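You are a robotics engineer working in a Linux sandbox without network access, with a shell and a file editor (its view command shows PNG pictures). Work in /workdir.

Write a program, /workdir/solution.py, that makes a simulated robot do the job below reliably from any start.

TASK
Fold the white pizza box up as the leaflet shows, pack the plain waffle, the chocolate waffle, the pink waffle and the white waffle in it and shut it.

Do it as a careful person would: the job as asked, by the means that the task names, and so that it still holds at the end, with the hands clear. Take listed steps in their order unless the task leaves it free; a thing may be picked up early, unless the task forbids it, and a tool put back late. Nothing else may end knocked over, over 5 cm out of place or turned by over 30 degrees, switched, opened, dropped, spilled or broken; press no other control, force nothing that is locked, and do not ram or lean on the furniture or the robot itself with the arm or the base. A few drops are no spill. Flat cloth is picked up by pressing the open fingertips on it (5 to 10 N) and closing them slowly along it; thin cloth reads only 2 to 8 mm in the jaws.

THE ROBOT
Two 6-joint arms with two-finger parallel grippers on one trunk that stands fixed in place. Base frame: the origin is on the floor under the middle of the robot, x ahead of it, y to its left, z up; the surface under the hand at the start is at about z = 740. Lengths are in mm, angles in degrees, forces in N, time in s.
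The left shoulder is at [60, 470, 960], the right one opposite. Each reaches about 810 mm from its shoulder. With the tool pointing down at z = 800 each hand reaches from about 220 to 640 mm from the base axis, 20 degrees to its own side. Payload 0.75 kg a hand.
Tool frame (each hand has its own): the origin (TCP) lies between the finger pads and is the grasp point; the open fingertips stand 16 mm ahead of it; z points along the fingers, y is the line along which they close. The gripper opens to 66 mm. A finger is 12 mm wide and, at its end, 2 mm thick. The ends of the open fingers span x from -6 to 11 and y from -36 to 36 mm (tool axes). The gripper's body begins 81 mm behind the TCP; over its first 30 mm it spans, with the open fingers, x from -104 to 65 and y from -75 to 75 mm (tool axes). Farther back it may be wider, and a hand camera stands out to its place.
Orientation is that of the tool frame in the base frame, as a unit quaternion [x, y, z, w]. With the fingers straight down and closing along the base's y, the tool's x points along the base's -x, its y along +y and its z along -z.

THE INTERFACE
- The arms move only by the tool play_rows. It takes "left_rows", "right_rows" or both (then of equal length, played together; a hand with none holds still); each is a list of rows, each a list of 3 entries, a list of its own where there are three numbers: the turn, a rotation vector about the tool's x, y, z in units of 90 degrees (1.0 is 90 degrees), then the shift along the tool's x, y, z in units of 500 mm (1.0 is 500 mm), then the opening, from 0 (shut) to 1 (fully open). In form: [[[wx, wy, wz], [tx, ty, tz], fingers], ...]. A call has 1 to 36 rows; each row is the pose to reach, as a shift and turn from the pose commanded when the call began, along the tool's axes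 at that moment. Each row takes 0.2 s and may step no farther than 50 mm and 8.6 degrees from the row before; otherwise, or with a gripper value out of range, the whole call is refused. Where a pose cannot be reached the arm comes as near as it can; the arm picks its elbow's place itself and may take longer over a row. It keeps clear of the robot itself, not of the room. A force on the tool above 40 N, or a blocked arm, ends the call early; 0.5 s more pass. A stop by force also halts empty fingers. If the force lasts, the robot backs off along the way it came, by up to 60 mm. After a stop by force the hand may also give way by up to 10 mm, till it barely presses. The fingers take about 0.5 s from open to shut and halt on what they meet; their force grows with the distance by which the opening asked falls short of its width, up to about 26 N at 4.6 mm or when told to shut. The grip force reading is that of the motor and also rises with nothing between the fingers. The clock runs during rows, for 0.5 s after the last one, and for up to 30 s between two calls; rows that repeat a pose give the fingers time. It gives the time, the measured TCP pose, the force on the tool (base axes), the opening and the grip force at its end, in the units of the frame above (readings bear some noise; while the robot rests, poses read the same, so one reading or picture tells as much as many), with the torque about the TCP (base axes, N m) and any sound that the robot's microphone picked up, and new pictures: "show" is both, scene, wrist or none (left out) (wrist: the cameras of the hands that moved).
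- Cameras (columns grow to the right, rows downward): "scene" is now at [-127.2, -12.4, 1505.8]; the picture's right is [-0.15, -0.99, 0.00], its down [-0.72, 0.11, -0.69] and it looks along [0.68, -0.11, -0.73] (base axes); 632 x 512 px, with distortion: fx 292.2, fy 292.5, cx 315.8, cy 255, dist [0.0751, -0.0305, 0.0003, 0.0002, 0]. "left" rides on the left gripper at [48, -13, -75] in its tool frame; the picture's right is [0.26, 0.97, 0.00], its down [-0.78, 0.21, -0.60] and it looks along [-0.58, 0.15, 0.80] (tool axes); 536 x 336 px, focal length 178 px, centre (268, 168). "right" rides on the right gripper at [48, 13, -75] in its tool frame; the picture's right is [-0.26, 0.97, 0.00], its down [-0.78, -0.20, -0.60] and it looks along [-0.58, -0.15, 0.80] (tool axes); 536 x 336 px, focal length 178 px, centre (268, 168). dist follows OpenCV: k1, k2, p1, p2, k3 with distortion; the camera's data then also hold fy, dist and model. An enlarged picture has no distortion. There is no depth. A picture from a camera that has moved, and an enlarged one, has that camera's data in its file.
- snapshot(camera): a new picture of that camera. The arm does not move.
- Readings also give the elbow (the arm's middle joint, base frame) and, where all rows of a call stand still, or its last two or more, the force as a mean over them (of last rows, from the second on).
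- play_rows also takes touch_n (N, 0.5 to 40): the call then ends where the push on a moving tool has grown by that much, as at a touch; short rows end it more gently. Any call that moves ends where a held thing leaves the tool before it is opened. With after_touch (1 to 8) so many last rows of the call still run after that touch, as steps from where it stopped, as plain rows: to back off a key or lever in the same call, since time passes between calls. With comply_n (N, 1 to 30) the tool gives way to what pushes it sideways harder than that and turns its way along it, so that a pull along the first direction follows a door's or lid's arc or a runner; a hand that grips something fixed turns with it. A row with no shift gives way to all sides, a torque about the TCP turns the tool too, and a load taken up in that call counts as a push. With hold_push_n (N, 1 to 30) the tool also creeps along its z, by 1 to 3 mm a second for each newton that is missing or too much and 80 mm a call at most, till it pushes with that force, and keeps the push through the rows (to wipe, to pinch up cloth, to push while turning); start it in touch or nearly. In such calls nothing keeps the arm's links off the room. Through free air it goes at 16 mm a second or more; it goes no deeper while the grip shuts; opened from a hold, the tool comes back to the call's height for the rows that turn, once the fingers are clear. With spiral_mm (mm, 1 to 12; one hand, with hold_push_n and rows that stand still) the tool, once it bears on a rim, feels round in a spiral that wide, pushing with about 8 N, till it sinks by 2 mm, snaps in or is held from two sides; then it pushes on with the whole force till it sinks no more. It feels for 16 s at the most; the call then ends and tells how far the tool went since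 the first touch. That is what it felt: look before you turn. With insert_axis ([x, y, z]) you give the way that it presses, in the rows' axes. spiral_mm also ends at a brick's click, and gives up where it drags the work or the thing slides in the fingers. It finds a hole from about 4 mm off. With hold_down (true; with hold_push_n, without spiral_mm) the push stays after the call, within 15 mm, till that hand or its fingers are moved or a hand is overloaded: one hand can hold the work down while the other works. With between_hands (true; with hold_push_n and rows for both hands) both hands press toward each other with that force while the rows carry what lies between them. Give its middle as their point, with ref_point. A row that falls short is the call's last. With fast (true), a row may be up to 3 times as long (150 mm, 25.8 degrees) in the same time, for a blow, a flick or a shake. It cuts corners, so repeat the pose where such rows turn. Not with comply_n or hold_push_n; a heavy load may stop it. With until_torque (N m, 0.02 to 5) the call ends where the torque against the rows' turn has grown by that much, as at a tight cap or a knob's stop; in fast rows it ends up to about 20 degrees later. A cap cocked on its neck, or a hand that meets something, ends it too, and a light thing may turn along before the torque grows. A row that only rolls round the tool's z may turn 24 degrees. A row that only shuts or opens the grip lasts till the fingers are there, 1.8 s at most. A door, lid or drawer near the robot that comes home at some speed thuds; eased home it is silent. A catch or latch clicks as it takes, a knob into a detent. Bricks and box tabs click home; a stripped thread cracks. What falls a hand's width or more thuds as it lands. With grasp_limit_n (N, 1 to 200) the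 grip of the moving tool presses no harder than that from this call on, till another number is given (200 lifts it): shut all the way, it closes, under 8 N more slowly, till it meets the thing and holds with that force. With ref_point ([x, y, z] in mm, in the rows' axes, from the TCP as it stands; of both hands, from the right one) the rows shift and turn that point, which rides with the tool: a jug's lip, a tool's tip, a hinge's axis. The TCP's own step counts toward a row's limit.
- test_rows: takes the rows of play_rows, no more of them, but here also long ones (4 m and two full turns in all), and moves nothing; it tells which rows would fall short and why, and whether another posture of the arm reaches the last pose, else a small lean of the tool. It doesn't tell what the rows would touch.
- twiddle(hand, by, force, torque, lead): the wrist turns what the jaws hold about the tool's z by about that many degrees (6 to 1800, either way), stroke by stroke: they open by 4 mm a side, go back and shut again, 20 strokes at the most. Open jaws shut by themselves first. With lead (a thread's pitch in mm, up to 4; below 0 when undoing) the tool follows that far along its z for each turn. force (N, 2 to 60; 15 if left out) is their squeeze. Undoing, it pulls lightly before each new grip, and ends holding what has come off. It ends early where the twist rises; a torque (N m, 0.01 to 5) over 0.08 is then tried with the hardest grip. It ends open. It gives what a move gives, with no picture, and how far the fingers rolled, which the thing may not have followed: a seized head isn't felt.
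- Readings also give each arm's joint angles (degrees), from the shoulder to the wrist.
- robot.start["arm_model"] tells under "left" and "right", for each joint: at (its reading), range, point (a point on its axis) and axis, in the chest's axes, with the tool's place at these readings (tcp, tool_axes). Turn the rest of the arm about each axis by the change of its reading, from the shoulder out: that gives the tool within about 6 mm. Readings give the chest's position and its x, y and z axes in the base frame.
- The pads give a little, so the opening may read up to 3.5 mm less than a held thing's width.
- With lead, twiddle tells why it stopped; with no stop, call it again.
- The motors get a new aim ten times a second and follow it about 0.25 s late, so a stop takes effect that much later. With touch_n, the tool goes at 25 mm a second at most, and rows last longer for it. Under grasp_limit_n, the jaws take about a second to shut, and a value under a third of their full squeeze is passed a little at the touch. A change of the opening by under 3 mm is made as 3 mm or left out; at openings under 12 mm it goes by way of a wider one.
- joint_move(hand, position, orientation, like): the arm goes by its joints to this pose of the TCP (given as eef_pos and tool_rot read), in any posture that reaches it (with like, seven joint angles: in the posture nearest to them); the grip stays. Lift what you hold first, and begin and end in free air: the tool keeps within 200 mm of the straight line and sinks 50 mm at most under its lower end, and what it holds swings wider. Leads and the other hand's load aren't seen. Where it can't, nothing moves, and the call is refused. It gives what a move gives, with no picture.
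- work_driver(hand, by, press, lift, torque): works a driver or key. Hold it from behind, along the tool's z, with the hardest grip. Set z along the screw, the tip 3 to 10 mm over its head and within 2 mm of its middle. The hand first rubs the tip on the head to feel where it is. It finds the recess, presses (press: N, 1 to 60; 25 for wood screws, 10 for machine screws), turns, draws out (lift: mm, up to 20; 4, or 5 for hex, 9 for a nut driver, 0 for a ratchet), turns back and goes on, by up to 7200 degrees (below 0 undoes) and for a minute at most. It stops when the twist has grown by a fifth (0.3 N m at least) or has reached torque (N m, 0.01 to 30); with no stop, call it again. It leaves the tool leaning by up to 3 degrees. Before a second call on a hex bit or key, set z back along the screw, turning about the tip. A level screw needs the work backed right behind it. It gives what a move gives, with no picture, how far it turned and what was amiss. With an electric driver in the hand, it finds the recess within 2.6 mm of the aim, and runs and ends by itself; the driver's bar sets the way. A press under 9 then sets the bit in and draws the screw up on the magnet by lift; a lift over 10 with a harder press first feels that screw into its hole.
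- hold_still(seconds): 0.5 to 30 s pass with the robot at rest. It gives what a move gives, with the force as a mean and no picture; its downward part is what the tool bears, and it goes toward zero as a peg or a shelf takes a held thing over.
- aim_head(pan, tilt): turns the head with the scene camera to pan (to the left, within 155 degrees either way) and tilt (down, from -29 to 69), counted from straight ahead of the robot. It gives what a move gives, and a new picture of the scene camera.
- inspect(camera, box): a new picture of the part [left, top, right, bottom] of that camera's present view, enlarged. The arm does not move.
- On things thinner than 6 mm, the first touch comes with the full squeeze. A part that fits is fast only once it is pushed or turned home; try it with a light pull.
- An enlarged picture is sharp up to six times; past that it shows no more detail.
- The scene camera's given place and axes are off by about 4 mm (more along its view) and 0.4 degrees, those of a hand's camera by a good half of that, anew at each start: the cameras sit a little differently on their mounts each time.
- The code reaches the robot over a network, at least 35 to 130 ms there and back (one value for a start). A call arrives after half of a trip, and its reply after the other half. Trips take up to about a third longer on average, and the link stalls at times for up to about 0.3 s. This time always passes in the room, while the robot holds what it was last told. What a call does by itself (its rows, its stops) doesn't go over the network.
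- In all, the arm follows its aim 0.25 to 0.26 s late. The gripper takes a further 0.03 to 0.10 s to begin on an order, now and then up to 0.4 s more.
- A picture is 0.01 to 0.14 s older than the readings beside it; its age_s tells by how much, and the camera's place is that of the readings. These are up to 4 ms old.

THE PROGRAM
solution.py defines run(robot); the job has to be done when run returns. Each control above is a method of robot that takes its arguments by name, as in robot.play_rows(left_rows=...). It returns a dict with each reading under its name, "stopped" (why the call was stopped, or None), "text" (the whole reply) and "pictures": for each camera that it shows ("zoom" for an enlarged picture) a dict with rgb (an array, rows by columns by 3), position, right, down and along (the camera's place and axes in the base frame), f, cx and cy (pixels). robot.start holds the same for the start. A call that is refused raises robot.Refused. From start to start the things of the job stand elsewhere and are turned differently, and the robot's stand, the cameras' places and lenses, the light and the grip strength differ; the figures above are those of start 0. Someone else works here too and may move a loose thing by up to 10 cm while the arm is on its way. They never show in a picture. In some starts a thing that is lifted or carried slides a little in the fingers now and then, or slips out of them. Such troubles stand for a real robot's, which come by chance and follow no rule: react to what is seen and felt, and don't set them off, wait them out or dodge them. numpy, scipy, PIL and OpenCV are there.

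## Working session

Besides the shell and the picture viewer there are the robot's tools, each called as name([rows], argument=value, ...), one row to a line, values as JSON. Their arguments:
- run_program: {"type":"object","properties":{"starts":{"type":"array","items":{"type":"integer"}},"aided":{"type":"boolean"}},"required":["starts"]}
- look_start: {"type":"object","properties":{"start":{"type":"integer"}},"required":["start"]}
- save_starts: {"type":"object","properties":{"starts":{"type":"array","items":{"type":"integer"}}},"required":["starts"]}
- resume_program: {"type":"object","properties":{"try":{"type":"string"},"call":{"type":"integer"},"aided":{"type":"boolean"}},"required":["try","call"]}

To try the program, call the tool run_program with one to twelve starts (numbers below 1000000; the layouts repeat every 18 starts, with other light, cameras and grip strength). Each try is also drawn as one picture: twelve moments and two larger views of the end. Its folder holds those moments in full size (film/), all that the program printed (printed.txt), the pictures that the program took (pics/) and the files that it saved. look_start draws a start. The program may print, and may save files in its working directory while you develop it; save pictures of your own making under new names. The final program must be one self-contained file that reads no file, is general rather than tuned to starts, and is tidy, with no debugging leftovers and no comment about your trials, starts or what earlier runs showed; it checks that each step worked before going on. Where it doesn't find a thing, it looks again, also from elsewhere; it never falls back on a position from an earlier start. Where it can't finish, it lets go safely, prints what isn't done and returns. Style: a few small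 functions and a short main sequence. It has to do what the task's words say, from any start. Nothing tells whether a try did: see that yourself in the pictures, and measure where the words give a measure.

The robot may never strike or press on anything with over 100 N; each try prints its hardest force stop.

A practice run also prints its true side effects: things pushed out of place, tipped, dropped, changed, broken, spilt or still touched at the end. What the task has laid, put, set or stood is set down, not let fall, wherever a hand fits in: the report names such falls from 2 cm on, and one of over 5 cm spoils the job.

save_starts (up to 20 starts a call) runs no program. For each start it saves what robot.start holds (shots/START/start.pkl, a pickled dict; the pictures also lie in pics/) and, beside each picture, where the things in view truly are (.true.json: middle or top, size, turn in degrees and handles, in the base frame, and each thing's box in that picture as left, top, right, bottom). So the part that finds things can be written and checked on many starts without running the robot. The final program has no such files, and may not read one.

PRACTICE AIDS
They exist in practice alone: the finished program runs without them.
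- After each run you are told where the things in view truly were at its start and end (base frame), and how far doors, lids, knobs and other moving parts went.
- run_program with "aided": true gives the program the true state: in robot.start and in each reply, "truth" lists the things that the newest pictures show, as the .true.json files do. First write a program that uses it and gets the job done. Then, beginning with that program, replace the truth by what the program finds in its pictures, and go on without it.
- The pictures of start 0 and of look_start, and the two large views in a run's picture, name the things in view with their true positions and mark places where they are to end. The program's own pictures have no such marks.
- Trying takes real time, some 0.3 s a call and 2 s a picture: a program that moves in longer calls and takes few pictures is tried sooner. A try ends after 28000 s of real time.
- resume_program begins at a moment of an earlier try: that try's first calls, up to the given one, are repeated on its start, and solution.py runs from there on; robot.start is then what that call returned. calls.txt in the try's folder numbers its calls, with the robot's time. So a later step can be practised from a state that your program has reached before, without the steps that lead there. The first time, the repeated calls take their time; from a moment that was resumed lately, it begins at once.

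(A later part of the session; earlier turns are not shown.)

```bash
cd /workdir && cat dev/geo.py dev/cam.py dev/arm.py
```

```text
"""Folds the pizza box as its leaflet shows, packs the four waffles and shuts the lid.

Lengths are in mm, angles in degrees. The box frame has its origin on the table under the middle of
the box's floor, x across the box and y from the front wall toward the lid.
"""
import copy
from itertools import product

import cv2
import numpy as np
from scipy.ndimage import gaussian_filter, map_coordinates
from scipy.optimize import least_squares
from scipy.spatial.transform import Rotation

TABLE = 740.0
CARD = 3.0
X, Y, UP = np.eye(3)


class Trouble(Exception):
    """A step that could not be finished."""


# ---------------------------------------------------------------- geometry

def vec(*values):
    return np.array(values, float)


def unit(v):
    return np.asarray(v, float) / np.linalg.norm(v, axis=-1, keepdims=True)


def capped(v, most):
    return v * min(1, most / (np.linalg.norm(v) + 1e-9))


def spin(degrees):
    return Rotation.from_rotvec(degrees, degrees=True).as_matrix()


def spin_of(R):
    return Rotation.from_matrix(R).as_rotvec(degrees=True)


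def turn(axis, degrees):
    (x, y, z), c, s = axis, np.cos(np.radians(degrees)), np.sin(np.radians(degrees))
    return c * np.eye(3) + s * np.array([[0, -z, y], [z, 0, -x], [-y, x, 0]]) + (1 - c) * np.outer(axis, axis)


def wrap(degrees):
    return (degrees + 180) % 360 - 180


def polar(degrees):
    return np.cos(np.radians(degrees)), np.sin(np.radians(degrees))


def bearing(v):
    return np.degrees(np.arctan2(v[1], v[0]))


def attitude(along, closing):
    """The tool orientation whose fingers point `along` and close as nearly as may be along `closing`."""
    z = unit(along)
    y = unit(closing - np.dot(closing, z) * z)
    return np.column_stack([np.cross(y, z), y, z])


def leaning(toward, lean, roll=0):
    """Fingers leaning from straight down toward a bearing, closing across it but for the roll."""
    return turn(UP, toward) @ turn(Y, 180 - lean) @ turn(UP, roll)


# ---------------------------------------------------------------- cameras

class View:
    """A picture with its camera."""

    def __init__(self, picture):
        self.rgb = picture["rgb"]
        self.place = vec(*picture["position"])
        self.axes = np.column_stack([picture[k] for k in ("right", "down", "along")])
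        self.focal = vec(picture["f"], picture.get("fy", picture["f"]))
        self.centre = vec(picture["cx"], picture["cy"])
        self.bend = (0, 0) if picture.get("dist") is None else picture["dist"][:2]
        self.size = vec(*self.rgb.shape[1::-1])
        self.light = gaussian_filter(np.log(self.rgb[..., 2] + 15.0), 0.7)
        self.paleness = self.light - 0.6 * gaussian_filter(np.log(self.rgb[..., 0] + 15.0), 0.7)

    def seen_from(self, place, axes):
        other = copy.copy(self)
        other.place, other.axes = place, axes
        return other

    def nudged(self, by):
        return self.seen_from(self.place + by[:3], spin(by[3:]) @ self.axes)

    def pixel(self, points):
        d = (points - self.place) @ self.axes
        xy = d[..., :2] / np.maximum(d[..., 2:], 1)
        r2 = (xy ** 2).sum(-1, keepdims=True)
        return xy * (1 + self.bend[0] * r2 + self.bend[1] * r2 ** 2) * self.focal + self.centre

    def shows(self, pixels, margin=3):
        return ((pixels > margin) & (pixels < self.size - 1 - margin)).all(-1)

    def from_above(self, xs, ys, z):
        """The picture laid out on the level plane at height z, rows along xs and columns along ys."""
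        grid = np.stack(np.broadcast_arrays(xs[:, None], ys[None], z), -1)
        return cv2.remap(self.rgb, self.pixel(grid).astype(np.float32), None, cv2.INTER_LINEAR)

    def normals(self, points, along, outward):
        """Where points of edges lie in the picture, and the way across each edge there."""
        at = self.pixel(points)
        tangent = unit(self.pixel(points + 0.5 * along) - at + 1e-9)
        across = tangent[:, ::-1] * [1, -1]
        side = np.sign(((self.pixel(points + 0.5 * outward) - at) * across).sum(1, keepdims=True))
        return at, across * side

    def edges(self, at, across, reach, image=None):
        """The nearby places where the picture falls from light to dark, and which of them were found."""
        steps = np.linspace(-reach, reach, 33)
        line = at[:, None] + across[:, None] * steps[:, None]
        image = self.light if image is None else image
        drop = sample(image, line - 0.8 * across[:, None]) - sample(image, line + 0.8 * across[:, None])
        lit = np.exp(sample(self.light, line - 2 * across[:, None]))
        best = (drop * lit ** 1.5).argmax(1)
        each = np.arange(len(at))
        return line[each, best], (drop[each, best] > 0.04) & (best > 0) & (best < 32) & self.shows(at)


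def sample(image, pixels):
    return map_coordinates(image, [pixels[..., 1], pixels[..., 0]], order=1, mode="nearest")


def misses(view, points, found, across):
    return ((view.pixel(points) - found) * across).sum(1)




# ---------------------------------------------------------------- the arms

FLANGE = np.array([[0, 0, 1.0], [0, 1, 0], [-1, 0, 0]])
STIFFNESS = vec(2.0, 5.5, 4.0, 0.7, 2.7, 0.5) * 1000 * np.radians(1)    # of the joints, N mm per square degree
OPEN = 66.0
FREE = np.zeros(3)


def fingertip(finger=0, width=0.0):
    """The middle of a finger's end in the tool frame; finger is -1 or 1, or 0 for both when shut."""
    return vec(2.5, finger * width / 2, 14.8)


def droop(R):
    """How far the lowest corner of a finger's end lies under that end's middle."""
    return 5 * abs(R[2, 0]) + 1.2 * abs(R[2, 1])


def strides(a, b):
    """How many rows it takes from one pose to another."""
    return int(max(np.linalg.norm(b[0] - a[0]) / 45, np.linalg.norm(spin_of(a[1].T @ b[1])) / 8)) + 1


def between(a, b, t):
    return a[0] + t * (b[0] - a[0]), a[1] @ spin(t * spin_of(a[1].T @ b[1])), b[2]


class Arm:
    """One arm. Its motors' joint angles give the true pose once `error` is known."""

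    def __init__(self, name, start):
        self.name = name
        self.side = 1 if name == "right" else -1
        self.shoulder = vec(60, -470 * self.side, 960)
        self.error = np.zeros(18)    # joint offsets; shift and tilt of the shoulder; shift and turn of the camera
        self.read(start)
        self.told = self.motor_pose(self.q)
        self.aim = (*self.pose(), self.width, FREE)
        camera, (p, R) = View(start["pictures"][name]), self.told
        self.mount = R.T @ (camera.place - p), R.T @ camera.axes

    def read(self, reply):
        get = lambda key: reply[f"{self.name}_{key}"]
        angles = np.delete(get("joint angles"), 2)
        q = self.motor_joints(vec(*get("eef_pos")), Rotation.from_quat(get("tool_rot")).as_matrix(), angles)
        self.q = angles if q is None else q
        self.force, self.width = vec(*get("ft_force")), get("gripper_width")

    def motor_pose(self, q):
        upper = turn(UP, self.side * q[0]) @ turn(Y, q[1])
        fore = upper @ turn(Y, q[2] - 90)
        R = fore @ turn(X, self.side * q[3]) @ turn(Y, q[4]) @ turn(X, self.side * q[5]) @ FLANGE
        return self.shoulder + upper @ vec(60, 0, 300) + 300 * fore[:, 0] + 200 * R[:, 2], R

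    def motor_joints(self, p, R, like):
        wrist = p - 200 * R[:, 2] - self.shoulder
        span, upper, fore = np.linalg.norm(wrist), np.hypot(60, 300), 300
        if span > upper + fore - 1:
            return None
        rise = bearing((np.hypot(*wrist[:2]), wrist[2]))
        corner = lambda a, b: np.degrees(np.arccos((a * a + span * span - b * b) / (2 * a * span)))
        lift, pitch = bearing((60, 300)) - rise - corner(upper, fore), corner(fore, upper) - rise
        M = (turn(UP, bearing(wrist)) @ turn(Y, pitch)).T @ R @ FLANGE.T
        bend = np.degrees(np.arccos(np.clip(M[0, 0], -1, 1)))
        twist, roll = self.side * bearing((-M[2, 0], M[1, 0])), self.side * bearing((M[0, 2], M[0, 1]))
        arm = self.side * bearing(wrist), lift, pitch + 90 - lift
        both = vec(*arm, twist, bend, roll), vec(*arm, wrap(twist + 180), -bend, wrap(roll + 180))
        return min(both, key=lambda q: np.abs(q - like)[3:5].sum())

    def pose(self, q=None, error=None):
        """The true pose of the tool at these motor angles."""
        e = self.error if error is None else error
        p, R = self.motor_pose((self.q if q is None else q) + e[:6])
        tilt = spin(e[9:12])
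        return self.shoulder + e[6:9] + tilt @ (p - self.shoulder), tilt @ R

    def joints(self, p, R, like=vec(0, 0, 90, 0, 60, 0)):
        """The motor angles for a true pose, or None where the arm cannot take it."""
        back = spin(self.error[9:12]).T
        q = self.motor_joints(self.shoulder + back @ (p - self.shoulder - self.error[6:9]), back @ R, like)
        if q is None or q[1] > 68 or q[2] < 20 or q[4] > 122 or np.abs(q[[3, 5]]).max() > 168:
            return None
        return q - self.error[:6]

    def camera(self, view, q=None, error=None):
        """A picture of the hand's camera, seen from where that camera truly is."""
        e = self.error if error is None else error
        p, R = self.pose(q, e)
        return view.seen_from(p + R @ (self.mount[0] + e[12:15]), R @ self.mount[1] @ spin(e[15:]))

    def yielding(self, q):
        """How far each joint sags under the arm's weight, and the play that its friction leaves."""
        fore = turn(Y, q[1] + q[2] - 90)
        hand = 1.025 * (fore @ turn(X, q[3]) @ turn(Y, q[4]))[0, 0]
        elbow = 4.25 * fore[0, 0] + hand
        shoulder = elbow + 7.0 * np.sin(np.radians(q[1] + 11.3))
        return (vec(0, 0.125 * shoulder + 0.042, 0.251 * elbow - 0.572, 0, 0.11 * hand, 0),
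                vec(0.122, 0.261 + 0.066 * shoulder, 0.729 - 0.082 * elbow, 0.17, 0.19, 0.156))

    def levers(self, q):
        """How far the fingertips go for a degree of each joint."""
        tips = np.array([p + R @ fingertip() for p, R in map(self.motor_pose, q + np.eye(7, 6) * 0.1)])
        return (tips[:6] - tips[6]) / 0.1

    def bracing(self, q, push):
        """How far beyond these angles the joints have to be asked for the fingertips to give this push."""
        return self.levers(q) @ push / STIFFNESS if push.any() else 0

    def tip(self):
        p, R = self.pose()
        return p + R @ fingertip()

    def lag(self):
        return self.aim[0] + self.aim[1] @ fingertip() - self.tip()

    def lacking(self):
        """The further push that would make up for the fingertips' lag."""
        levers = self.levers(self.q)
        return np.linalg.solve(levers.T @ (levers / STIFFNESS[:, None]), self.lag())

    def orders(self, steps):
        """The poses to ask of the motors for these true poses: each beyond the joints' sag and play."""
        q = self.q
        sag, play = self.yielding(q)
        asked = self.motor_joints(*self.told, q)
        lead = np.clip((asked + sag - q) / play, -1, 1) if asked is not None else 0
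        orders = []
        for p, R, width, push in steps:
            before, q = q, self.joints(p, R, q)
            if q is None:
                raise Trouble(f"the {self.name} arm cannot reach {p.round()}")
            sag, play = self.yielding(q)
            q = q + self.bracing(q, push)
            lead = np.clip(lead + (q - before) / 0.12, -1, 1)
            orders.append((*self.motor_pose(q - sag + lead * play), width))
        return orders

    def rows(self, orders):
        p0, R0 = self.told
        return [[(spin_of(R0.T @ R) / 90).tolist(), (R0.T @ (p - p0) / 500).tolist(), width / OPEN] for p, R, width in orders]

    def steps(self, *waypoints, pace=25):
        """Waypoints (place, orientation, opening, push; None keeps it) cut into steps of `pace` mm at the most."""
        steps, last = [], self.aim
        for waypoint in waypoints:
            goal = [old if new is None else new for old, new in zip(last, (*waypoint, None, None, None, None))]
            swing = spin_of(last[1].T @ goal[1])
            count = int(max(np.linalg.norm(goal[0] - last[0]) / pace, np.linalg.norm(swing) / min(5, pace),
                            np.linalg.norm(goal[3] - last[3]) / 8) + 0.999)
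            for t in np.arange(1, max(count, 1) + 1) / max(count, 1):
                steps.append((last[0] + t * (goal[0] - last[0]), last[1] @ spin(t * swing),
                              float(last[2] + t * (goal[2] - last[2])), last[3] + t * (goal[3] - last[3])))
            last = goal
        return steps


class Rig:
    """The robot with its two arms and its head."""

    def __init__(self, robot):
        self.robot = robot
        self.arms = self.left, self.right = Arm("left", robot.start), Arm("right", robot.start)
        self.scene = View(robot.start["pictures"]["scene"])
        self.head_error = np.zeros(6)
        self.reply = robot.start

    def other(self, arm):
        return self.left if arm is self.right else self.right

    def call(self, control, **arguments):
        self.reply = getattr(self.robot, control)(**arguments)
        for arm in self.arms if "left_eef_pos" in self.reply else ():
            arm.read(self.reply)
        return self.reply

    def jump(self, arm, p, R):
        """Goes through free air by the joints."""
        q = arm.joints(p, R)
        if q is None:
            raise Trouble(f"the {arm.name} arm cannot reach {p.round()}")
        told = arm.motor_pose(q - arm.yielding(q)[0])
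        self.call("joint_move", hand=arm.name, position=told[0].tolist(),
                  orientation=Rotation.from_matrix(told[1]).as_quat().tolist(), like=np.insert(q, 2, 0).tolist())
        arm.told, arm.aim = told, (p, R, arm.aim[2], FREE)

    def play(self, paths, **options):
        """Plays steps of one arm or both; gives why they were stopped, or None."""
        length = max(map(len, paths.values()))
        paths = {arm: (path + path[-1:] * length)[:length] for arm, path in paths.items()}
        orders = {arm: [(*arm.told, 0)] + arm.orders(path) for arm, path in paths.items()}
        cuts = [max(strides(*each[k:k + 2]) for each in orders.values()) for k in range(length)]
        ticks = [(k, (n + 1) / count) for k, count in enumerate(cuts) for n in range(count)]
        for first in range(0, len(ticks), 36):
            part = ticks[first:first + 36]
            asked = {arm: [between(*each[k:k + 2], t) for k, t in part] for arm, each in orders.items()}
            stopped = self.call("play_rows", **{arm.name + "_rows": arm.rows(each) for arm, each in asked.items()},
                                **options)["stopped"]
            for arm, path in paths.items():
                arm.told, arm.aim = asked[arm][-1][:2], path[part[-1][0]]
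            if stopped:
                for arm in self.arms:
                    arm.told, arm.aim = arm.motor_pose(arm.q - arm.yielding(arm.q)[0]), (*arm.pose(), arm.aim[2], FREE)
                return stopped

    def move(self, arm, *waypoints, pace=25, **options):
        return self.play({arm: arm.steps(*waypoints, pace=pace)}, **options)

    def glance(self, arm):
        return arm.camera(View(self.call("snapshot", camera=arm.name)["pictures"][arm.name]))

    def zoom(self, points, margin=8):
        """An enlarged scene picture that holds these points."""
        pixels = self.scene.pixel(np.asarray(points))
        box = np.r_[np.maximum(pixels.min(0) - margin, 0), np.minimum(pixels.max(0) + margin, self.scene.size)]
        view = View(self.call("inspect", camera="scene", box=[int(v) for v in box])["pictures"]["zoom"])
        return view.nudged(self.head_error)
```

```bash
cd /workdir && cat dev/box.py dev/look.py dev/plan.py
```

```text
# ---------------------------------------------------------------- the box as hinged panels

def mirrored(half):
    return half + [(-x, y) for x, y in half[::-1]]


# name: the panel it hangs on, a point of the crease, the way out from the crease, and the corners on the flat blank
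PANELS = {
    "floor": (None, None, None, mirrored([(106.5, -79), (106.5, 79)])),
    "front": ("floor", (0, -79), (0, -1), mirrored([(108, -129), (108, -79)])),
    "ledge": ("front", (0, -129), (0, -1), mirrored([(104, -135.5), (104, -129)])),
    "liner": ("ledge", (0, -135.5), (0, -1), mirrored([(101.5, -183.5), (104, -135.5)])),
    "back": ("floor", (0, 79), (0, 1), mirrored([(107, 79), (107, 129.3)])),
    "lid": ("back", (0, 129.3), (0, 1), mirrored([(102.4, 129.3), (102.4, 277.2)])),
    "flap": ("lid", (0, 277.2), (0, 1), mirrored([(97.5, 277.2), (86, 317.8)])),
}
for hand, s in (("right ", 1), ("left ", -1)):
    for name, parent, crease, outward, corners in (
            ("side", "floor", (106.5, 0), (1, 0), [(106.5, -75.7), (157, -75.7), (157, 75.7), (106.5, 75.7)]),
            ("front ear", hand + "side", (125, -75.7), (0, -1),
             [(110, -75.7), (110, -135.4), (145, -135.4), (155, -115.4), (155, -75.7)]),
            ("back ear", hand + "side", (125, 75.7), (0, 1), [(110, 75.7), (155, 75.7), (155, 113), (145, 133), (110, 133)]),
            ("wing", "lid", (102.4, 218), (1, 0),
             [(102.4, 136), (110, 137), (120, 143), (132, 158), (144.5, 182), (144.5, 254), (102.4, 270)])):
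        PANELS[hand + name] = (parent, (s * crease[0], crease[1]), (s * outward[0], outward[1]),
                               [(s * x, y) for x, y in corners[::s]])


class Box:
    """Where the box stands (x, y, yaw) and how far each panel is folded."""

    def __init__(self, pose, **folds):
        self.pose = vec(*pose)
        self.folds = dict.fromkeys(PANELS, 0.0) | folds

    def frame(self, name="floor"):
        """The turn and shift that take a panel from the flat blank to where it is."""
        parent, crease, outward, _ = PANELS[name]
        if parent is None:
            return turn(UP, self.pose[2]), vec(*self.pose[:2], TABLE)
        (R, t), pivot = self.frame(parent), vec(*crease, CARD / 2)
        fold = turn((outward[1], -outward[0], 0), self.folds[name])
        return R @ fold, t + R @ (pivot - fold @ pivot)

    def point(self, points, name="floor"):
        R, t = self.frame(name)
        return np.asarray(points, float) @ R.T + t

    def way(self, direction, name="floor"):
        return self.frame(name)[0] @ direction

    def crease(self, name, along=0):
        """A point of a panel's crease, the way out along the unfolded panel, and the way that it folds."""
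        parent, at, outward, _ = PANELS[name]
        out, up = self.way(vec(*outward, 0), parent), self.way(UP, parent)
        return self.point((*at, CARD / 2), parent) + along * np.cross(out, up), out, up

    def rims(self):
        return np.concatenate([self.point(RIMS[name][0][::3], name) for name in PANELS])

    def changed(self, names, by):
        """The box shifted and turned by the first three numbers, the named panels folded on by the others."""
        return Box(self.pose + by[:3], **self.folds | {name: self.folds[name] + d for name, d in zip(names, by[3:])})

    def pale(self, eye, rays):
        """Which rays from the eye end on a face of the card, not on a cut edge, in a slot or beside the box."""
        nearest, pale = np.full(len(rays), np.inf), np.zeros(len(rays), bool)
        for name, (normals, bounds, covered) in SOLIDS.items():
            R, t = self.frame(name)
            start, ways = R.T @ (eye - t), rays @ R
            rate = ways @ normals.T + 1e-12
            meet = (bounds - normals @ start) / rate
            entry = np.where(rate < 0, meet, -np.inf)
            depth = entry.max(1)
            hit = (depth < np.where(rate > 0, meet, np.inf).min(1)) & (depth < nearest) & (depth > 0)
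            x, y, _ = (start + depth[:, None] * ways).T
            slot = (name == "floor") & (np.abs(np.abs(x) - 59) < 18) & (np.abs(y + 72.35) < 2.35)
            nearest[hit], pale[hit] = depth[hit], (covered[entry.argmax(1)] & ~slot)[hit]
        return pale


def solid(name):
    """The planes that bound a panel, and which of them are covered with paper."""
    corners = np.array(PANELS[name][3], float)
    sides = np.roll(corners, -1, 0) - corners
    outward = unit(sides[:, ::-1] * (1, -1))
    joined = [any(cv2.pointPolygonTest(np.float32(other[3]), tuple(point), False) > 0 for other in PANELS.values())
              for point in corners + sides / 2 + outward]
    return (np.vstack([np.column_stack([outward, np.zeros(len(corners))]), UP, -UP]),
            np.r_[(outward * corners).sum(1), CARD, 0], np.array(joined + [True, True]))


def both_rims(name):
    """Points on the rims of both faces of a panel, and the directions along the rims."""
    parts = [rim(np.array(PANELS[name][3], float))] + [rim(slot, 3) for slot in SLOTS if name == "floor"]
    points, along, _ = map(np.concatenate, zip(*parts))
    return np.vstack([points, points - CARD * UP]), np.vstack([along, along])


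SOLIDS = {name: solid(name) for name in PANELS}
RIMS = {name: both_rims(name) for name in PANELS}


def outline(view, box, names=PANELS):
    """The rim points where pale card should end in the picture: panel by panel, and their pixels and ways out."""
    owner = np.concatenate([[name] * len(RIMS[name][0]) for name in names])
    flat = np.concatenate([RIMS[name][0] for name in names])
    points = np.concatenate([box.point(RIMS[name][0], name) for name in names])
    along = np.concatenate([RIMS[name][1] @ box.frame(name)[0].T for name in names])
    aside = np.cross(along, unit(points - view.place))
    before, beyond = (box.pale(view.place, points + step * unit(aside) - view.place) for step in (-0.4, 0.4))
    at, across = view.normals(points, along, np.where(before[:, None], aside, -aside))
    keep = (before != beyond) & view.shows(at) & (np.linalg.norm(aside, axis=1) > 0.3)
    return owner[keep], flat[keep], at[keep], across[keep]


def contrast(view, at, across, span=1.5):
    fall = sample(view.paleness, at - span * across) - sample(view.paleness, at + span * across)
    return np.clip(fall / 0.2, 0, 1)


def placed_on(box, owner, flat):
    points = np.empty_like(flat)
    for name in set(owner):
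        points[owner == name] = box.point(flat[owner == name], name)
    return points


def riders(name):
    """A panel and all that hang on it."""
    return [name] + [far for near, panel in PANELS.items() if panel[0] == name for far in riders(near)]


def scan_fold(view, box, name, angles):
    """The angle among these at which the panel's edges are best seen."""
    def support(angle):
        _, _, at, across = outline(view, Box(box.pose, **box.folds | {name: angle}), riders(name))
        return (contrast(view, at, across, 2) - 0.3).sum()
    return max(angles, key=support)


def scan_pose(view, box, shift, yaw):
    """The pose within these bounds at which the box's edges are best seen."""
    owner, flat, at, across = outline(view, box)
    points = (placed_on(box, owner, flat) - (*box.pose[:2], 0))[::3]
    shifts = np.array([(x, y, 0) for x, y in product(np.arange(-shift, shift + 1, 4.0), repeat=2)])

    def support(by):
        moved = points @ turn(UP, by).T + (*box.pose[:2], 0) + shifts[:, None]
        scores = contrast(view, view.pixel(moved), across[::3] @ turn(UP, by)[:2, :2], 3.5).sum(1)
        return scores.max(), (*shifts[scores.argmax(), :2], by)
    return box.pose + max(map(support, np.arange(-yaw, yaw + 0.1, 1.5)))[1]


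def fit_box(view, box):
    """The box that best lies on the picture's edges, and the share of its edges that are seen there."""
    names = [name for name in PANELS if abs(box.folds[name]) > 3]
    guess = box
    for reach in (6, 3, 2):
        owner, flat, at, across = outline(view, box)
        found, ok = view.edges(at, across, reach, view.paleness)
        so_far = np.array([box.folds[name] - guess.folds[name] for name in names])

        def residuals(by):
            points = placed_on(box.changed(names, by), owner[ok], flat[ok])
            return np.r_[misses(view, points, found[ok], across[ok]), (by[3:] + so_far) / 12]
        fit = least_squares(residuals, np.zeros(3 + len(names)), loss="soft_l1" if reach > 3 else "cauchy", f_scale=0.6,
                            max_nfev=8)
        box = box.changed(names, fit.x)
    return box, (np.abs(fit.fun[:ok.sum()]) < 1.2).sum() / max(len(at), 1)


def look(rig, box, **unsure):
    """Brings the box up to date from a picture; `unsure` gives the angles to try for panels that have just moved."""
    for arm in rig.arms:
        park(rig, arm)
    for shift, yaw in ((16, 6), (112, 30)):
        view = rig.zoom(box.rims(), 12 + shift / 2)
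        seen = Box(scan_pose(view, box, shift, yaw), **box.folds)
        for name, angles in unsure.items():
            seen.folds[name] = scan_fold(view, seen, name, angles)
        seen, share = fit_box(view, seen)
        compare(rig, seen, share)
        if share > 0.6:
            box.pose, box.folds = seen.pose, seen.folds
            return
    raise Trouble("the box cannot be made out")


# ---------------------------------------------------------------- choosing how a hand comes at its work

HAND = np.array([(0, 0, -55, 28), (0, 52, -97, 24), (0, -52, -97, 24), (0, 0, -105, 38), (-72, 0, -100, 34),
                 (46, 0, -92, 22), (-30, 0, -140, 40), (0, 0, -150, 40), (0, 0, -200, 42)], float)
PLATFORM = vec(180, 833)    # the front and the top of the robot's own body


def bulk(arm, p, R, q):
    """The hand and the forearm as balls (x, y, z, radius)."""
    upper = turn(UP, arm.side * q[0]) @ turn(Y, q[1])
    elbow, wrist = arm.shoulder + upper @ vec(60, 0, 300), p - 200 * R[:, 2]
    forearm = [(*(wrist + t * (elbow - wrist)), 40) for t in (0.2, 0.4, 0.6)]
    return np.vstack([np.column_stack([p + HAND[:, :3] @ R.T, HAND[:, 3]]), forearm])


def bulk_along(arm, poses):
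    return np.vstack([bulk(arm, p, R, arm.joints(p, R)) for p, R, *_ in poses])


def gap(balls, others):
    return (np.linalg.norm(balls[:, None, :3] - others[:, :3], axis=2) - balls[:, 3:] - others[:, 3]).min()


def awkwardness(arm, poses, card=None, other=None):
    """How hard the poses are on the arm, and how near they bring it to the robot, the card and the other arm."""
    joints = [arm.joints(p, R) for p, R, *_ in poses]
    if any(q is None for q in joints):
        return np.inf
    low, high = np.min(joints, 0), np.abs(joints).max(0)
    balls = np.vstack([bulk(arm, p, R, q) for (p, R, *_), q in zip(poses, joints)])
    beyond = np.maximum(balls[:, [0, 2]] - PLATFORM, 0)
    wanting = [3 * (22 - low[4]), 62 - low[2], high[5] - 130, high[3] - 90, high[4] - 105,
               6 * (18 - (np.linalg.norm(beyond, axis=1) - balls[:, 3]).min()),
               4 * (TABLE + 15 - (balls[:, 2] - balls[:, 3]).min())]
    if card is not None:
        wanting.append(3 * (8 - gap(balls, np.column_stack([card, np.zeros(len(card))]))))
    if other is not None:
        wanting.append(2 * (35 - gap(balls, other)))
    return np.maximum(wanting, 0).sum()


def easiest(choices, cost):
    """The choice that costs least."""
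    price, choice = min(((cost(*choice), choice) for choice in choices), key=lambda pair: pair[0])
    print('   easiest', round(price), [c if np.isscalar(c) else '.' for c in choice])
    if price > 200:
        raise Trouble("no way for the hand to get there")
    return choice


def tip_at(point, R):
    """The pose with the shut fingertips at a point, or as low as they come over the card there."""
    return vec(*point[:2], max(point[2], TABLE + CARD + droop(R))) - R @ fingertip(), R


SLANTS = [vec(x, y, 1) for x, y in product(np.tan(np.radians(np.arange(-44, 45, 11))), repeat=2) if np.hypot(x, y) < 1.1]


def approach(arm, box, points, behind=None, other=None):
    """Poses of the shut hand along points, leaning by the vectors `behind` (degrees) if it can, and their cost."""
    card, each = box.rims(), np.arange(len(points))
    keys = np.unique(np.linspace(0, each[-1], 2 if behind is None else 4).round().astype(int))

    def cost(k, slant, closing):
        upright = 0.25 * np.degrees(np.arccos(unit(slant)[2]))
        back = 0 if behind is None else sum(max(0, np.linalg.norm(b) - np.degrees(np.arctan(slant @ unit(b))))
                                           for b in behind[k] if b.any())
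        return upright + back + awkwardness(arm, [tip_at(points[k], attitude(-slant, closing))], card, other)

    def course(closing):
        chosen = np.array([min(SLANTS, key=lambda slant: cost(k, slant, closing)) for k in keys])
        slants = np.column_stack([np.interp(each, keys, part) for part in chosen.T])
        return (max(cost(k, slants[k], closing) for k in each),
                [tip_at(point, attitude(-slant, closing)) for point, slant in zip(points, slants)])
    return min((course(box.way(d)) for d in (X, -X, Y, -Y)), key=lambda option: option[0])


def cheapest(options):
    """Of options (cost, ...), the rest of the one that costs least."""
    options = list(options)
    cost, *best = min(options, key=lambda option: option[0])
    print('   costs', [round(min(o[0], 999)) for o in options][:12])
    if cost > 200:
        raise Trouble("no way for the hand to get there")
    return best
```

```bash
cd /workdir && cat dev/moves.py dev/dbg.py
```

```text
# ---------------------------------------------------------------- holding, lifting and sweeping card

def press(rig, arm, force):
    """Pushes down with about this force; the joints' friction adds a few newtons to the reading."""
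    push = max(0.5 * force, -arm.aim[3][2])
    for _ in range(3):
        rig.move(arm, (None, None, None, -push * UP), (), pace=2)
        missing = force + 4 - arm.force[2]
        if abs(missing) < 3:
            break
        push = np.clip(push + 0.8 * missing, 0.2 * force, 1.4 * force)


def come_down(rig, arm, p, R, width, height=80):
    """Brings the hand over a pose and lowers it there, the last millimetres slowly."""
    rig.jump(arm, p + height * UP, R)
    rig.play({arm: arm.steps((p + (height - 5) * UP, R, width), (), (p + 8 * UP,), pace=14)})
    rig.move(arm, (p + UP,), (p,), pace=3)


def rise(rig, arm, height=80):
    rig.move(arm, (None, None, None, FREE), (arm.aim[0] + 5 * UP,), (arm.aim[0] + height * UP,))


def pin(arm, box, name, spots, other):
    """The cost and the pose of pinning a panel to the table with shut fingertips, out of the other arm's way."""
    options = [approach(arm, box, [box.point((*spot, 0), name)], other=other) for spot in spots]
    return min(((cost + 4 * k, poses[0]) for k, (cost, poses) in enumerate(options)), key=lambda option: option[0])


def hold(rig, arm, pose, force=20):
    come_down(rig, arm, *pose, 0)
    press(rig, arm, force)


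def tow(rig, box, name, goal):
    """Takes a standing wall between the fingers and draws the box over the table by it."""
    change = vec(*(goal - box.pose)[:2], wrap(goal[2] - box.pose[2]))
    count = int(max(np.abs(change * (1, 1, 3)).max() / 10, 1)) + 1
    stages = [Box(box.pose + change * t, **box.folds) for t in np.linspace(0, 1, count)]

    def poses(along, aside, finger, stages):
        for stage in stages:
            crease, out, up = stage.crease(name, along)
            yield crease + 36 * up, turn(out, aside) @ attitude(-up, finger * out)
    card, some = box.rims(), stages[::4] + stages[-1:]
    arm, *stance = easiest(product(rig.arms, (0, 30, -30), range(-40, 41, 10), (-1, 1)),
                           lambda arm, *c: awkwardness(arm, list(poses(*c, some))) + 0.3 * abs(c[1]) + 0.2 * abs(c[0]))
    path = list(poses(*stance, stages))
    come_down(rig, arm, path[0][0] + 6 * box.crease(name)[1], path[0][1], 56)
    rig.move(arm, (*path[0], 0), (), (), (), grasp_limit_n=200)
    print('   grip', arm.width)
    if arm.width > 0.5 or True:
        rig.move(arm, *path, (), pace=10)
        box.pose = stages[-1].pose
    rig.move(arm, (None, None, 44), ())
    rise(rig, arm)


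def pinch_up(rig, box, name, places, length, level):
    """One fingertip pins a flat panel's crease, the other takes its edge up; tells whether the edge stayed in the grip."""
    def hand(along, lean, finger, tilt, inset, width, clear=0):
        crease, out, _ = box.crease(name, along)
        R = turn(np.cross(out, UP), tilt) @ turn(out, lean) @ attitude(-UP, finger * out)
        return crease - inset * out + (CARD / 2 + clear + droop(R)) * UP - R @ fingertip(-finger, width), R
    card, wide = box.rims(), min(length + 16, OPEN)
    arm, *stance = easiest(product(rig.arms, places, range(-30, 31, 5), (-1, 1)),
                           lambda arm, *c: abs(c[1]) + 3 * places.index(c[0])
                           + awkwardness(arm, [hand(*c, t, 5, wide) for t in (level, 15, 30, 38, 46)], card))
    come_down(rig, arm, *hand(*stance, level, 8, wide), wide)
    press(rig, arm, 10)
    rig.move(arm, *[(*hand(*stance, level, 8, width), width) for width in np.linspace(wide, length + 4, 4)[1:].repeat(2)], (),
             grasp_limit_n=200)
    print('   light', arm.width - length - 4, arm.force, arm.lag().round(1))
    inset = 8 + (arm.tip() - arm.aim[0] - arm.aim[1] @ fingertip()) @ -box.crease(name)[1]
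    rig.move(arm, hand(*stance, level, inset, length + 4))
    press(rig, arm, 24)
    rig.move(arm, hand(*stance, level + 1.5, inset, length + 4), (*hand(*stance, level + 2.5, inset, length + 2), length), (),
             (*hand(*stance, level + 4, inset - 1, length), length - 4), ())
    print('   firm', arm.width - length + 4, arm.force, arm.lag().round(1))
    rig.move(arm, *[(*hand(*stance, t, inset - 2, length - 1), length - 7) for t in np.arange(6.8, 47, 4.9)], pace=45)
    held, width = arm.width > length - 5.5, arm.width
    print('   lift', name, 'w', width - length + 7, held, arm.force); rig.glance(arm); truth(rig)
    rig.move(arm, (*hand(*stance, 46, inset - 2, width, 1), None, FREE), hand(*stance, 46, inset - 2, width, 4), (),
             (*hand(*stance, 46, inset + 1, wide, 8), wide), hand(*stance, 0, 5, wide, 12), pace=12)
    rise(rig, arm)
    return held


def lift(rig, box, name, places, length):
    """Breaks a flat panel's crease, so that a finger gets under it."""
    for level in (-3.2, -2.4, -4, -3.2, -2.4, -4):
        pinch_up(rig, box, name, places, length, level)
        look(rig, box, **{name: range(0, 40, 4)})
        if box.folds[name] > 12:
            return
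    raise Trouble(f"the {name} does not come off the table")


def carry(rig, arm, steps, most=6):
    """Leads the hand through steps against a springy load, pushing harder where it lags."""
    extra = FREE
    for first in range(1, len(steps) + 3, 3):
        part = [steps[min(k, len(steps) - 1)] for k in range(first, first + 3)]
        if "force" in (rig.move(arm, *[(p, R, width, push + extra) for p, R, width, push in part], pace=12) or ""):
            rig.glance(arm); truth(rig)
            raise Trouble("the card jams")
        extra = capped(extra + 0.6 * arm.lacking(), most)
        if first % EVERY == 1: rig.glance(arm); truth(rig, f'{first + 2} lag {arm.lag().round()} w {arm.width:.0f}/{arm.aim[2]:.0f} F {arm.force.round()}')


EVERY = 99


def sweep(rig, box, name, places, angles, radii, spots, strength=1.0, dwell=0):
    """One hand pins the panel's neighbour, the other comes from behind the panel and carries it round its crease."""
    course = np.linspace(angles[0], angles[-1], int((angles[-1] - angles[0]) / 8) + 2)
    reach = np.interp(course, angles, radii)

    def option(arm, along):
        crease, out, up = box.crease(name, along)
        spokes = [c * out + s * up for c, s in zip(*polar(course))]
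        fronts = [c * up - s * out for c, s in zip(*polar(course))]
        points = [crease + r * spoke - 3.5 * front for r, spoke, front in zip(reach, spokes, fronts)]
        level = lambda v: unit(v * (1, 1, 0) + 1e-3 * out)
        behind = [[10 * level(-front), level(spoke) * np.interp(angle, (30, 90), (25, 0)) * ("ear" in name)]
                  for angle, spoke, front in zip(course, spokes, fronts)]
        cost, poses = approach(arm, box, points, behind)
        if cost == np.inf:
            return (cost,)
        more, pinning = pin(rig.other(arm), box, "lid" if PANELS[name][0] == "lid" else "floor", spots, bulk_along(arm, poses))
        return cost + more + 3 * places.index(along), arm, poses, fronts, pinning
    arm, poses, fronts, pinning = cheapest(option(*choice) for choice in product(rig.arms, places))
    other = rig.other(arm)
    print('   leans', [(np.degrees(np.arctan2(-R[:2, 2], -R[2, 2]))).round() for p, R in poses[::6]], poses[0][1][:, 0])
    hold(rig, other, pinning)
    come_down(rig, arm, *poses[0], 0)
    pushes = [front * strength * (1.3 * max(angle, 0) + 29) / r for front, angle, r in zip(fronts, course, reach)]
    carry(rig, arm, [(*pose, 0, push) for pose, push in zip(poses, pushes)])
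    if dwell:
        rig.call("hold_still", seconds=dwell); rig.glance(arm); truth(rig, f'dwell F {arm.force}')
    rig.move(arm, *[(*pose, 0, FREE) for pose in poses[-2:len(poses) // 3:-2]], pace=12)
    rise(rig, arm)
    rise(rig, other)
    box.folds[name] = 0.6 * angles[-1] - 9


# steps; front, ledge, liner; the fingertip's place on the liner; lean of the hand; opening; outer finger's gap; push
ROLL = np.array([(0, -9, 2, 20, 52, 40, 0, 0, 0), (2, -7, 2, 20, 42, 40, 0, 0, 0), (6, 10, 5, 26, 40, 40, 0, 0, 0.7),
                 (12, 40, 10, 38, 38, 35, 0, 0, 1.5), (17, 65, 13, 46, 37, 30, 0, 30, 2.5), (22, 80, 17, 58, 36, 25, 66, 20, 3.5),
                 (27, 86, 22, 75, 36, 18, 66, 8, 4.5), (33, 88, 40, 90, 37, 8, 66, 1, 7), (39, 89, 70, 90, 38, 0, 66, 0, 4),
                 (42, 90, 84, 90, 39, 0, 66, 0, 0)])


def roll_front(rig, box, test=None):
    """One finger carries the liner up and over; the other comes down outside the front wall; then both pinch."""
    course = np.column_stack([np.interp(np.arange(ROLL[-1, 0] + 1), ROLL[:, 0], part) for part in ROLL.T[1:]])

    def steps(aside, finger):
        for front, ledge, liner, reach, lean, widest, gap, push in course:
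            stage = Box(box.pose, front=front, ledge=ledge, liner=liner)
            tip, inward = stage.point((0, -135.5 - reach, -1), "liner"), box.way(Y)
            R = turn(inward, aside) @ turn(box.way(X), lean) @ attitude(-UP, finger * inward)
            width = ((tip - box.point((0, -80.5, 0))) @ inward + gap) / polar(lean)[0]
            width = np.clip(width, 0, widest)
            tip[2] = max(tip[2], TABLE + CARD + droop(R))
            yield tip - R @ fingertip(finger, width), R, width, push * stage.way(UP, "liner")
    card = box.rims()
    arm, *stance = easiest(product(rig.arms, range(-30, 31, 10), (-1, 1)),
                           lambda arm, *c: abs(c[0]) + awkwardness(arm, list(steps(*c))[::3]))
    path, other = list(steps(*stance)), rig.other(arm)
    cost, pinning = pin(other, box, "floor", [(0, 20), (0, 40), (0, 60)], bulk_along(arm, path[:-6]))
    print('   pin cost', cost)
    hold(rig, other, pinning)
    come_down(rig, arm, *path[0][:2], 0)
    carry(rig, arm, path, 8)
    rig.move(arm, (None, None, 0, FREE), (), (), (), grasp_limit_n=200)
    rig.glance(arm); truth(rig, f'pinch w {arm.width}')
    if test: test(arm)
    rig.move(arm, (None, None, 30), ())
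    rig.glance(arm); truth(rig, f'open')
    rise(rig, arm)
    rise(rig, other)
    box.folds.update({"front": 90, "ledge": 90, "liner": 90, "left side": 90, "right side": 90})


import pickle
np.set_printoptions(precision=1, suppress=True, linewidth=200)
LOG = []; KNOWN = {}
_call = Rig.call
def _logged(self, control, **a):
    r = _call(self, control, **a)
    LOG.append((control, {m.name: (m.q, m.error.copy(), m.aim, m.told) for m in self.arms}, r))
    if r.get('stopped'): print('   STOP', len(LOG), r['stopped'])
    for line in r.get('text','').split('\n'):
        if any(w in line for w in ('sound', 'click', 'thud', 'reach', 'heard', 'microphone')): print('   TEXT', len(LOG), line[:200])
    return r
Rig.call = _logged
SHORT = {'right side': 'Rs', 'left side': 'Ls', 'right front ear': 'RFe', 'left front ear': 'LFe', 'right back ear': 'RBe', 'left back ear': 'LBe', 'front wall': 'fw', 'wall top': 'top', 'inner wall': 'iw', 'back wall': 'bw', 'lid': 'lid', 'right lid wing': 'Rw', 'left lid wing': 'Lw', 'lid flap': 'flap'}
def truth(rig, tag=''):
    T = {t['name'].replace('white pizza box', '').strip(): t for t in rig.reply.get('truth', []) if 'pizza' in t['name']}
    now = {SHORT.get(k, k): round(t['now']) for k, t in T.items() if 'now' in t}
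    changed = ' '.join(f'{k}={v}' for k, v in now.items() if KNOWN.get(k, 0) != v); KNOWN.update(now)
    b = T.get(''); where = b and (*[round(c) for c in b['centre']], round(b['yaw']), round(b['tilt']))
    print('   T', len(LOG), tag, changed, where if where != KNOWN.get('box') else ''); KNOWN['box'] = where or KNOWN.get('box')
    return T
def show(arm, tag='', pose=None):
    p, R = arm.pose()
    B = np.eye(3) if pose is None else turn(UP, pose[2])
    print(f"   {tag} #{len(LOG)} {arm.name} err", B.T @ (p - arm.aim[0]), 'rot', B.T @ spin_of(R @ arm.aim[1].T), 'F', B.T @ arm.force, 'w', arm.width, 'q', arm.q.round())
def dump(rig, **extra):
    pickle.dump(LOG, open('log.pkl', 'wb'))
def save_state(rig, pose, name='state.pkl', **extra):
    print('STATE', name, 'at call', len(LOG) + getattr(rig, 'calls_before', 0))
    pickle.dump(dict(pose=pose, head=rig.head_error, scene=rig.scene.__dict__, arms=[(a.error, a.told, a.aim, a.mount) for a in rig.arms], calls=len(LOG) + getattr(rig, 'calls_before', 0), extra=extra), open(name, 'wb'))
def resume(robot, path):
    S = pickle.load(open('/workdir/runs/' + path, 'rb'))
    start = robot.start
    fake = pickle.load(open('/workdir/shots/16/start.pkl', 'rb'))
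    class Fake: pass
    f = Fake(); f.start = fake
    rig = Rig(f); rig.robot = robot; rig.head_error = S['head']; rig.calls_before = S.get('calls', 42)
    if 'scene' in S: rig.scene.__dict__.update(S['scene'])
    else: rig.scene = View(pickle.load(open('/workdir/runs/' + path.replace('state', 'log'), 'rb'))[2][2]['pictures']['scene'])
    for a, s in zip(rig.arms, S['arms']):
        a.error, a.told, a.aim, a.mount = s; a.aim = (*a.aim, FREE)[:4]
        if 'left_eef_pos' in start: a.read(start)
    if 'left_eef_pos' not in start: rig.call('hold_still', seconds=0.5)
    rig.extra = S.get('extra')
    return rig, S['pose']
def peek(rig, pose, tag='', at=(0, 0, 20), half=170):
    rig.zoom([placed(pose, np.add(at, (x, y, z))) for x in (-half, half) for y in (-half, half) for z in (0,)], 0)
    return truth(rig, tag)

def relook(rig, arm, pose):
    view = rig.glance(arm); hidden = fingers_in(view)
    for reach in (14, 7, 3):
        at, across = view.normals(*rim_at(pose)); found, ok = view.edges(at, across, reach)
        ok &= (sample(hidden, at) == 0) & (sample(hidden, found) == 0)
        fit = least_squares(lambda p: misses(view, placed(p, BLANK_RIM[0][ok]), found[ok], across[ok]), pose, loss="cauchy", f_scale=max(.5, reach / 5)); pose = fit.x
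    print('   relook', pose, ok.sum(), np.median(np.abs(fit.fun)))
    return pose
def closeup(rig, arm, point, half=22):
    v = arm.camera(View(pickle.load(open('/workdir/shots/16/start.pkl', 'rb'))['pictures'][arm.name]))
    u, w = v.pixel(point); u = np.clip(u, half * 1.6, 535 - half * 1.6); w = np.clip(w, half, 335 - half)
    rig.call('inspect', camera=arm.name, box=[int(u - half * 1.6), int(w - half), int(u + half * 1.6), int(w + half)])

LID_RIM = [part[(BLANK_RIM[0][:, 1] > 137) | (BLANK_RIM[0][:, 1] < -136) | ((np.abs(BLANK_RIM[0][:, 0]) < 90) & (np.abs(BLANK_RIM[0][:, 1]) < 80))] for part in BLANK_RIM]
NAMES = {'right side': 'right side', 'left side': 'left side', 'right front ear': 'right front ear', 'left front ear': 'left front ear', 'right back ear': 'right back ear', 'left back ear': 'left back ear', 'front wall': 'front', 'wall top': 'ledge', 'inner wall': 'liner', 'back wall': 'back', 'lid': 'lid', 'right lid wing': 'right wing', 'left lid wing': 'left wing', 'lid flap': 'flap'}
def sync(rig, box, tag=''):
    """box angles from the truth; pose from the truth plus the bias of the calibration"""
    for at, half in (((0, 0, 20), 140), ((0, 200, 20), 110)):
        T = peek(rig, box.pose, tag, at, half)
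        for k, t in T.items():
            if k in NAMES: box.folds[NAMES[k]] = t['now']
        if '' in T: box.pose = vec(*T['']['centre'][:2], T['']['yaw']) + BIAS
        if box.folds['back'] + box.folds['flap'] + box.folds['left wing'] + box.folds['right wing'] < 3: break
BIAS = vec(5.9, 0.8, -0.3)
def begin(robot, path, name='state.pkl'):
    rig, pose = resume(robot, path + '/' + name)
    return rig, Box(pose, **((rig.extra or {}).get('folds') or {}))
def end(rig, box, name='state.pkl'):
    dump(rig); save_state(rig, box.pose, name, folds=box.folds)
def follow(rig, arm, poses, every=0, **k):
    for i in range(0, len(poses), every or len(poses)):
        s = rig.move(arm, *poses[i:i + (every or len(poses))], **k)
        rig.glance(arm); truth(rig, f'F {arm.force} e {arm.pose()[0] - arm.aim[0]}')
        if s: return s

def folded(folds): return ' '.join(f"{''.join(w[0] for w in k.split()) if ' ' in k else k}={v:.0f}" for k,v in folds.items() if abs(v)>1.5)
def compare(rig, box, share):
    T = {t['name'].replace('white pizza box', '').strip(): t for t in rig.reply.get('truth', []) if 'pizza' in t['name']}
    off = {NAMES[k]: box.folds[NAMES[k]] - t['now'] for k, t in T.items() if k in NAMES}
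    print(f'   LOOK {len(LOG) + getattr(rig, "calls_before", 0)} {share:.2f}', box.pose, folded(box.folds), '| off', (box.pose - (*T['']['centre'][:2], T['']['yaw'] % 360)) if '' in T else '', folded(off))
```

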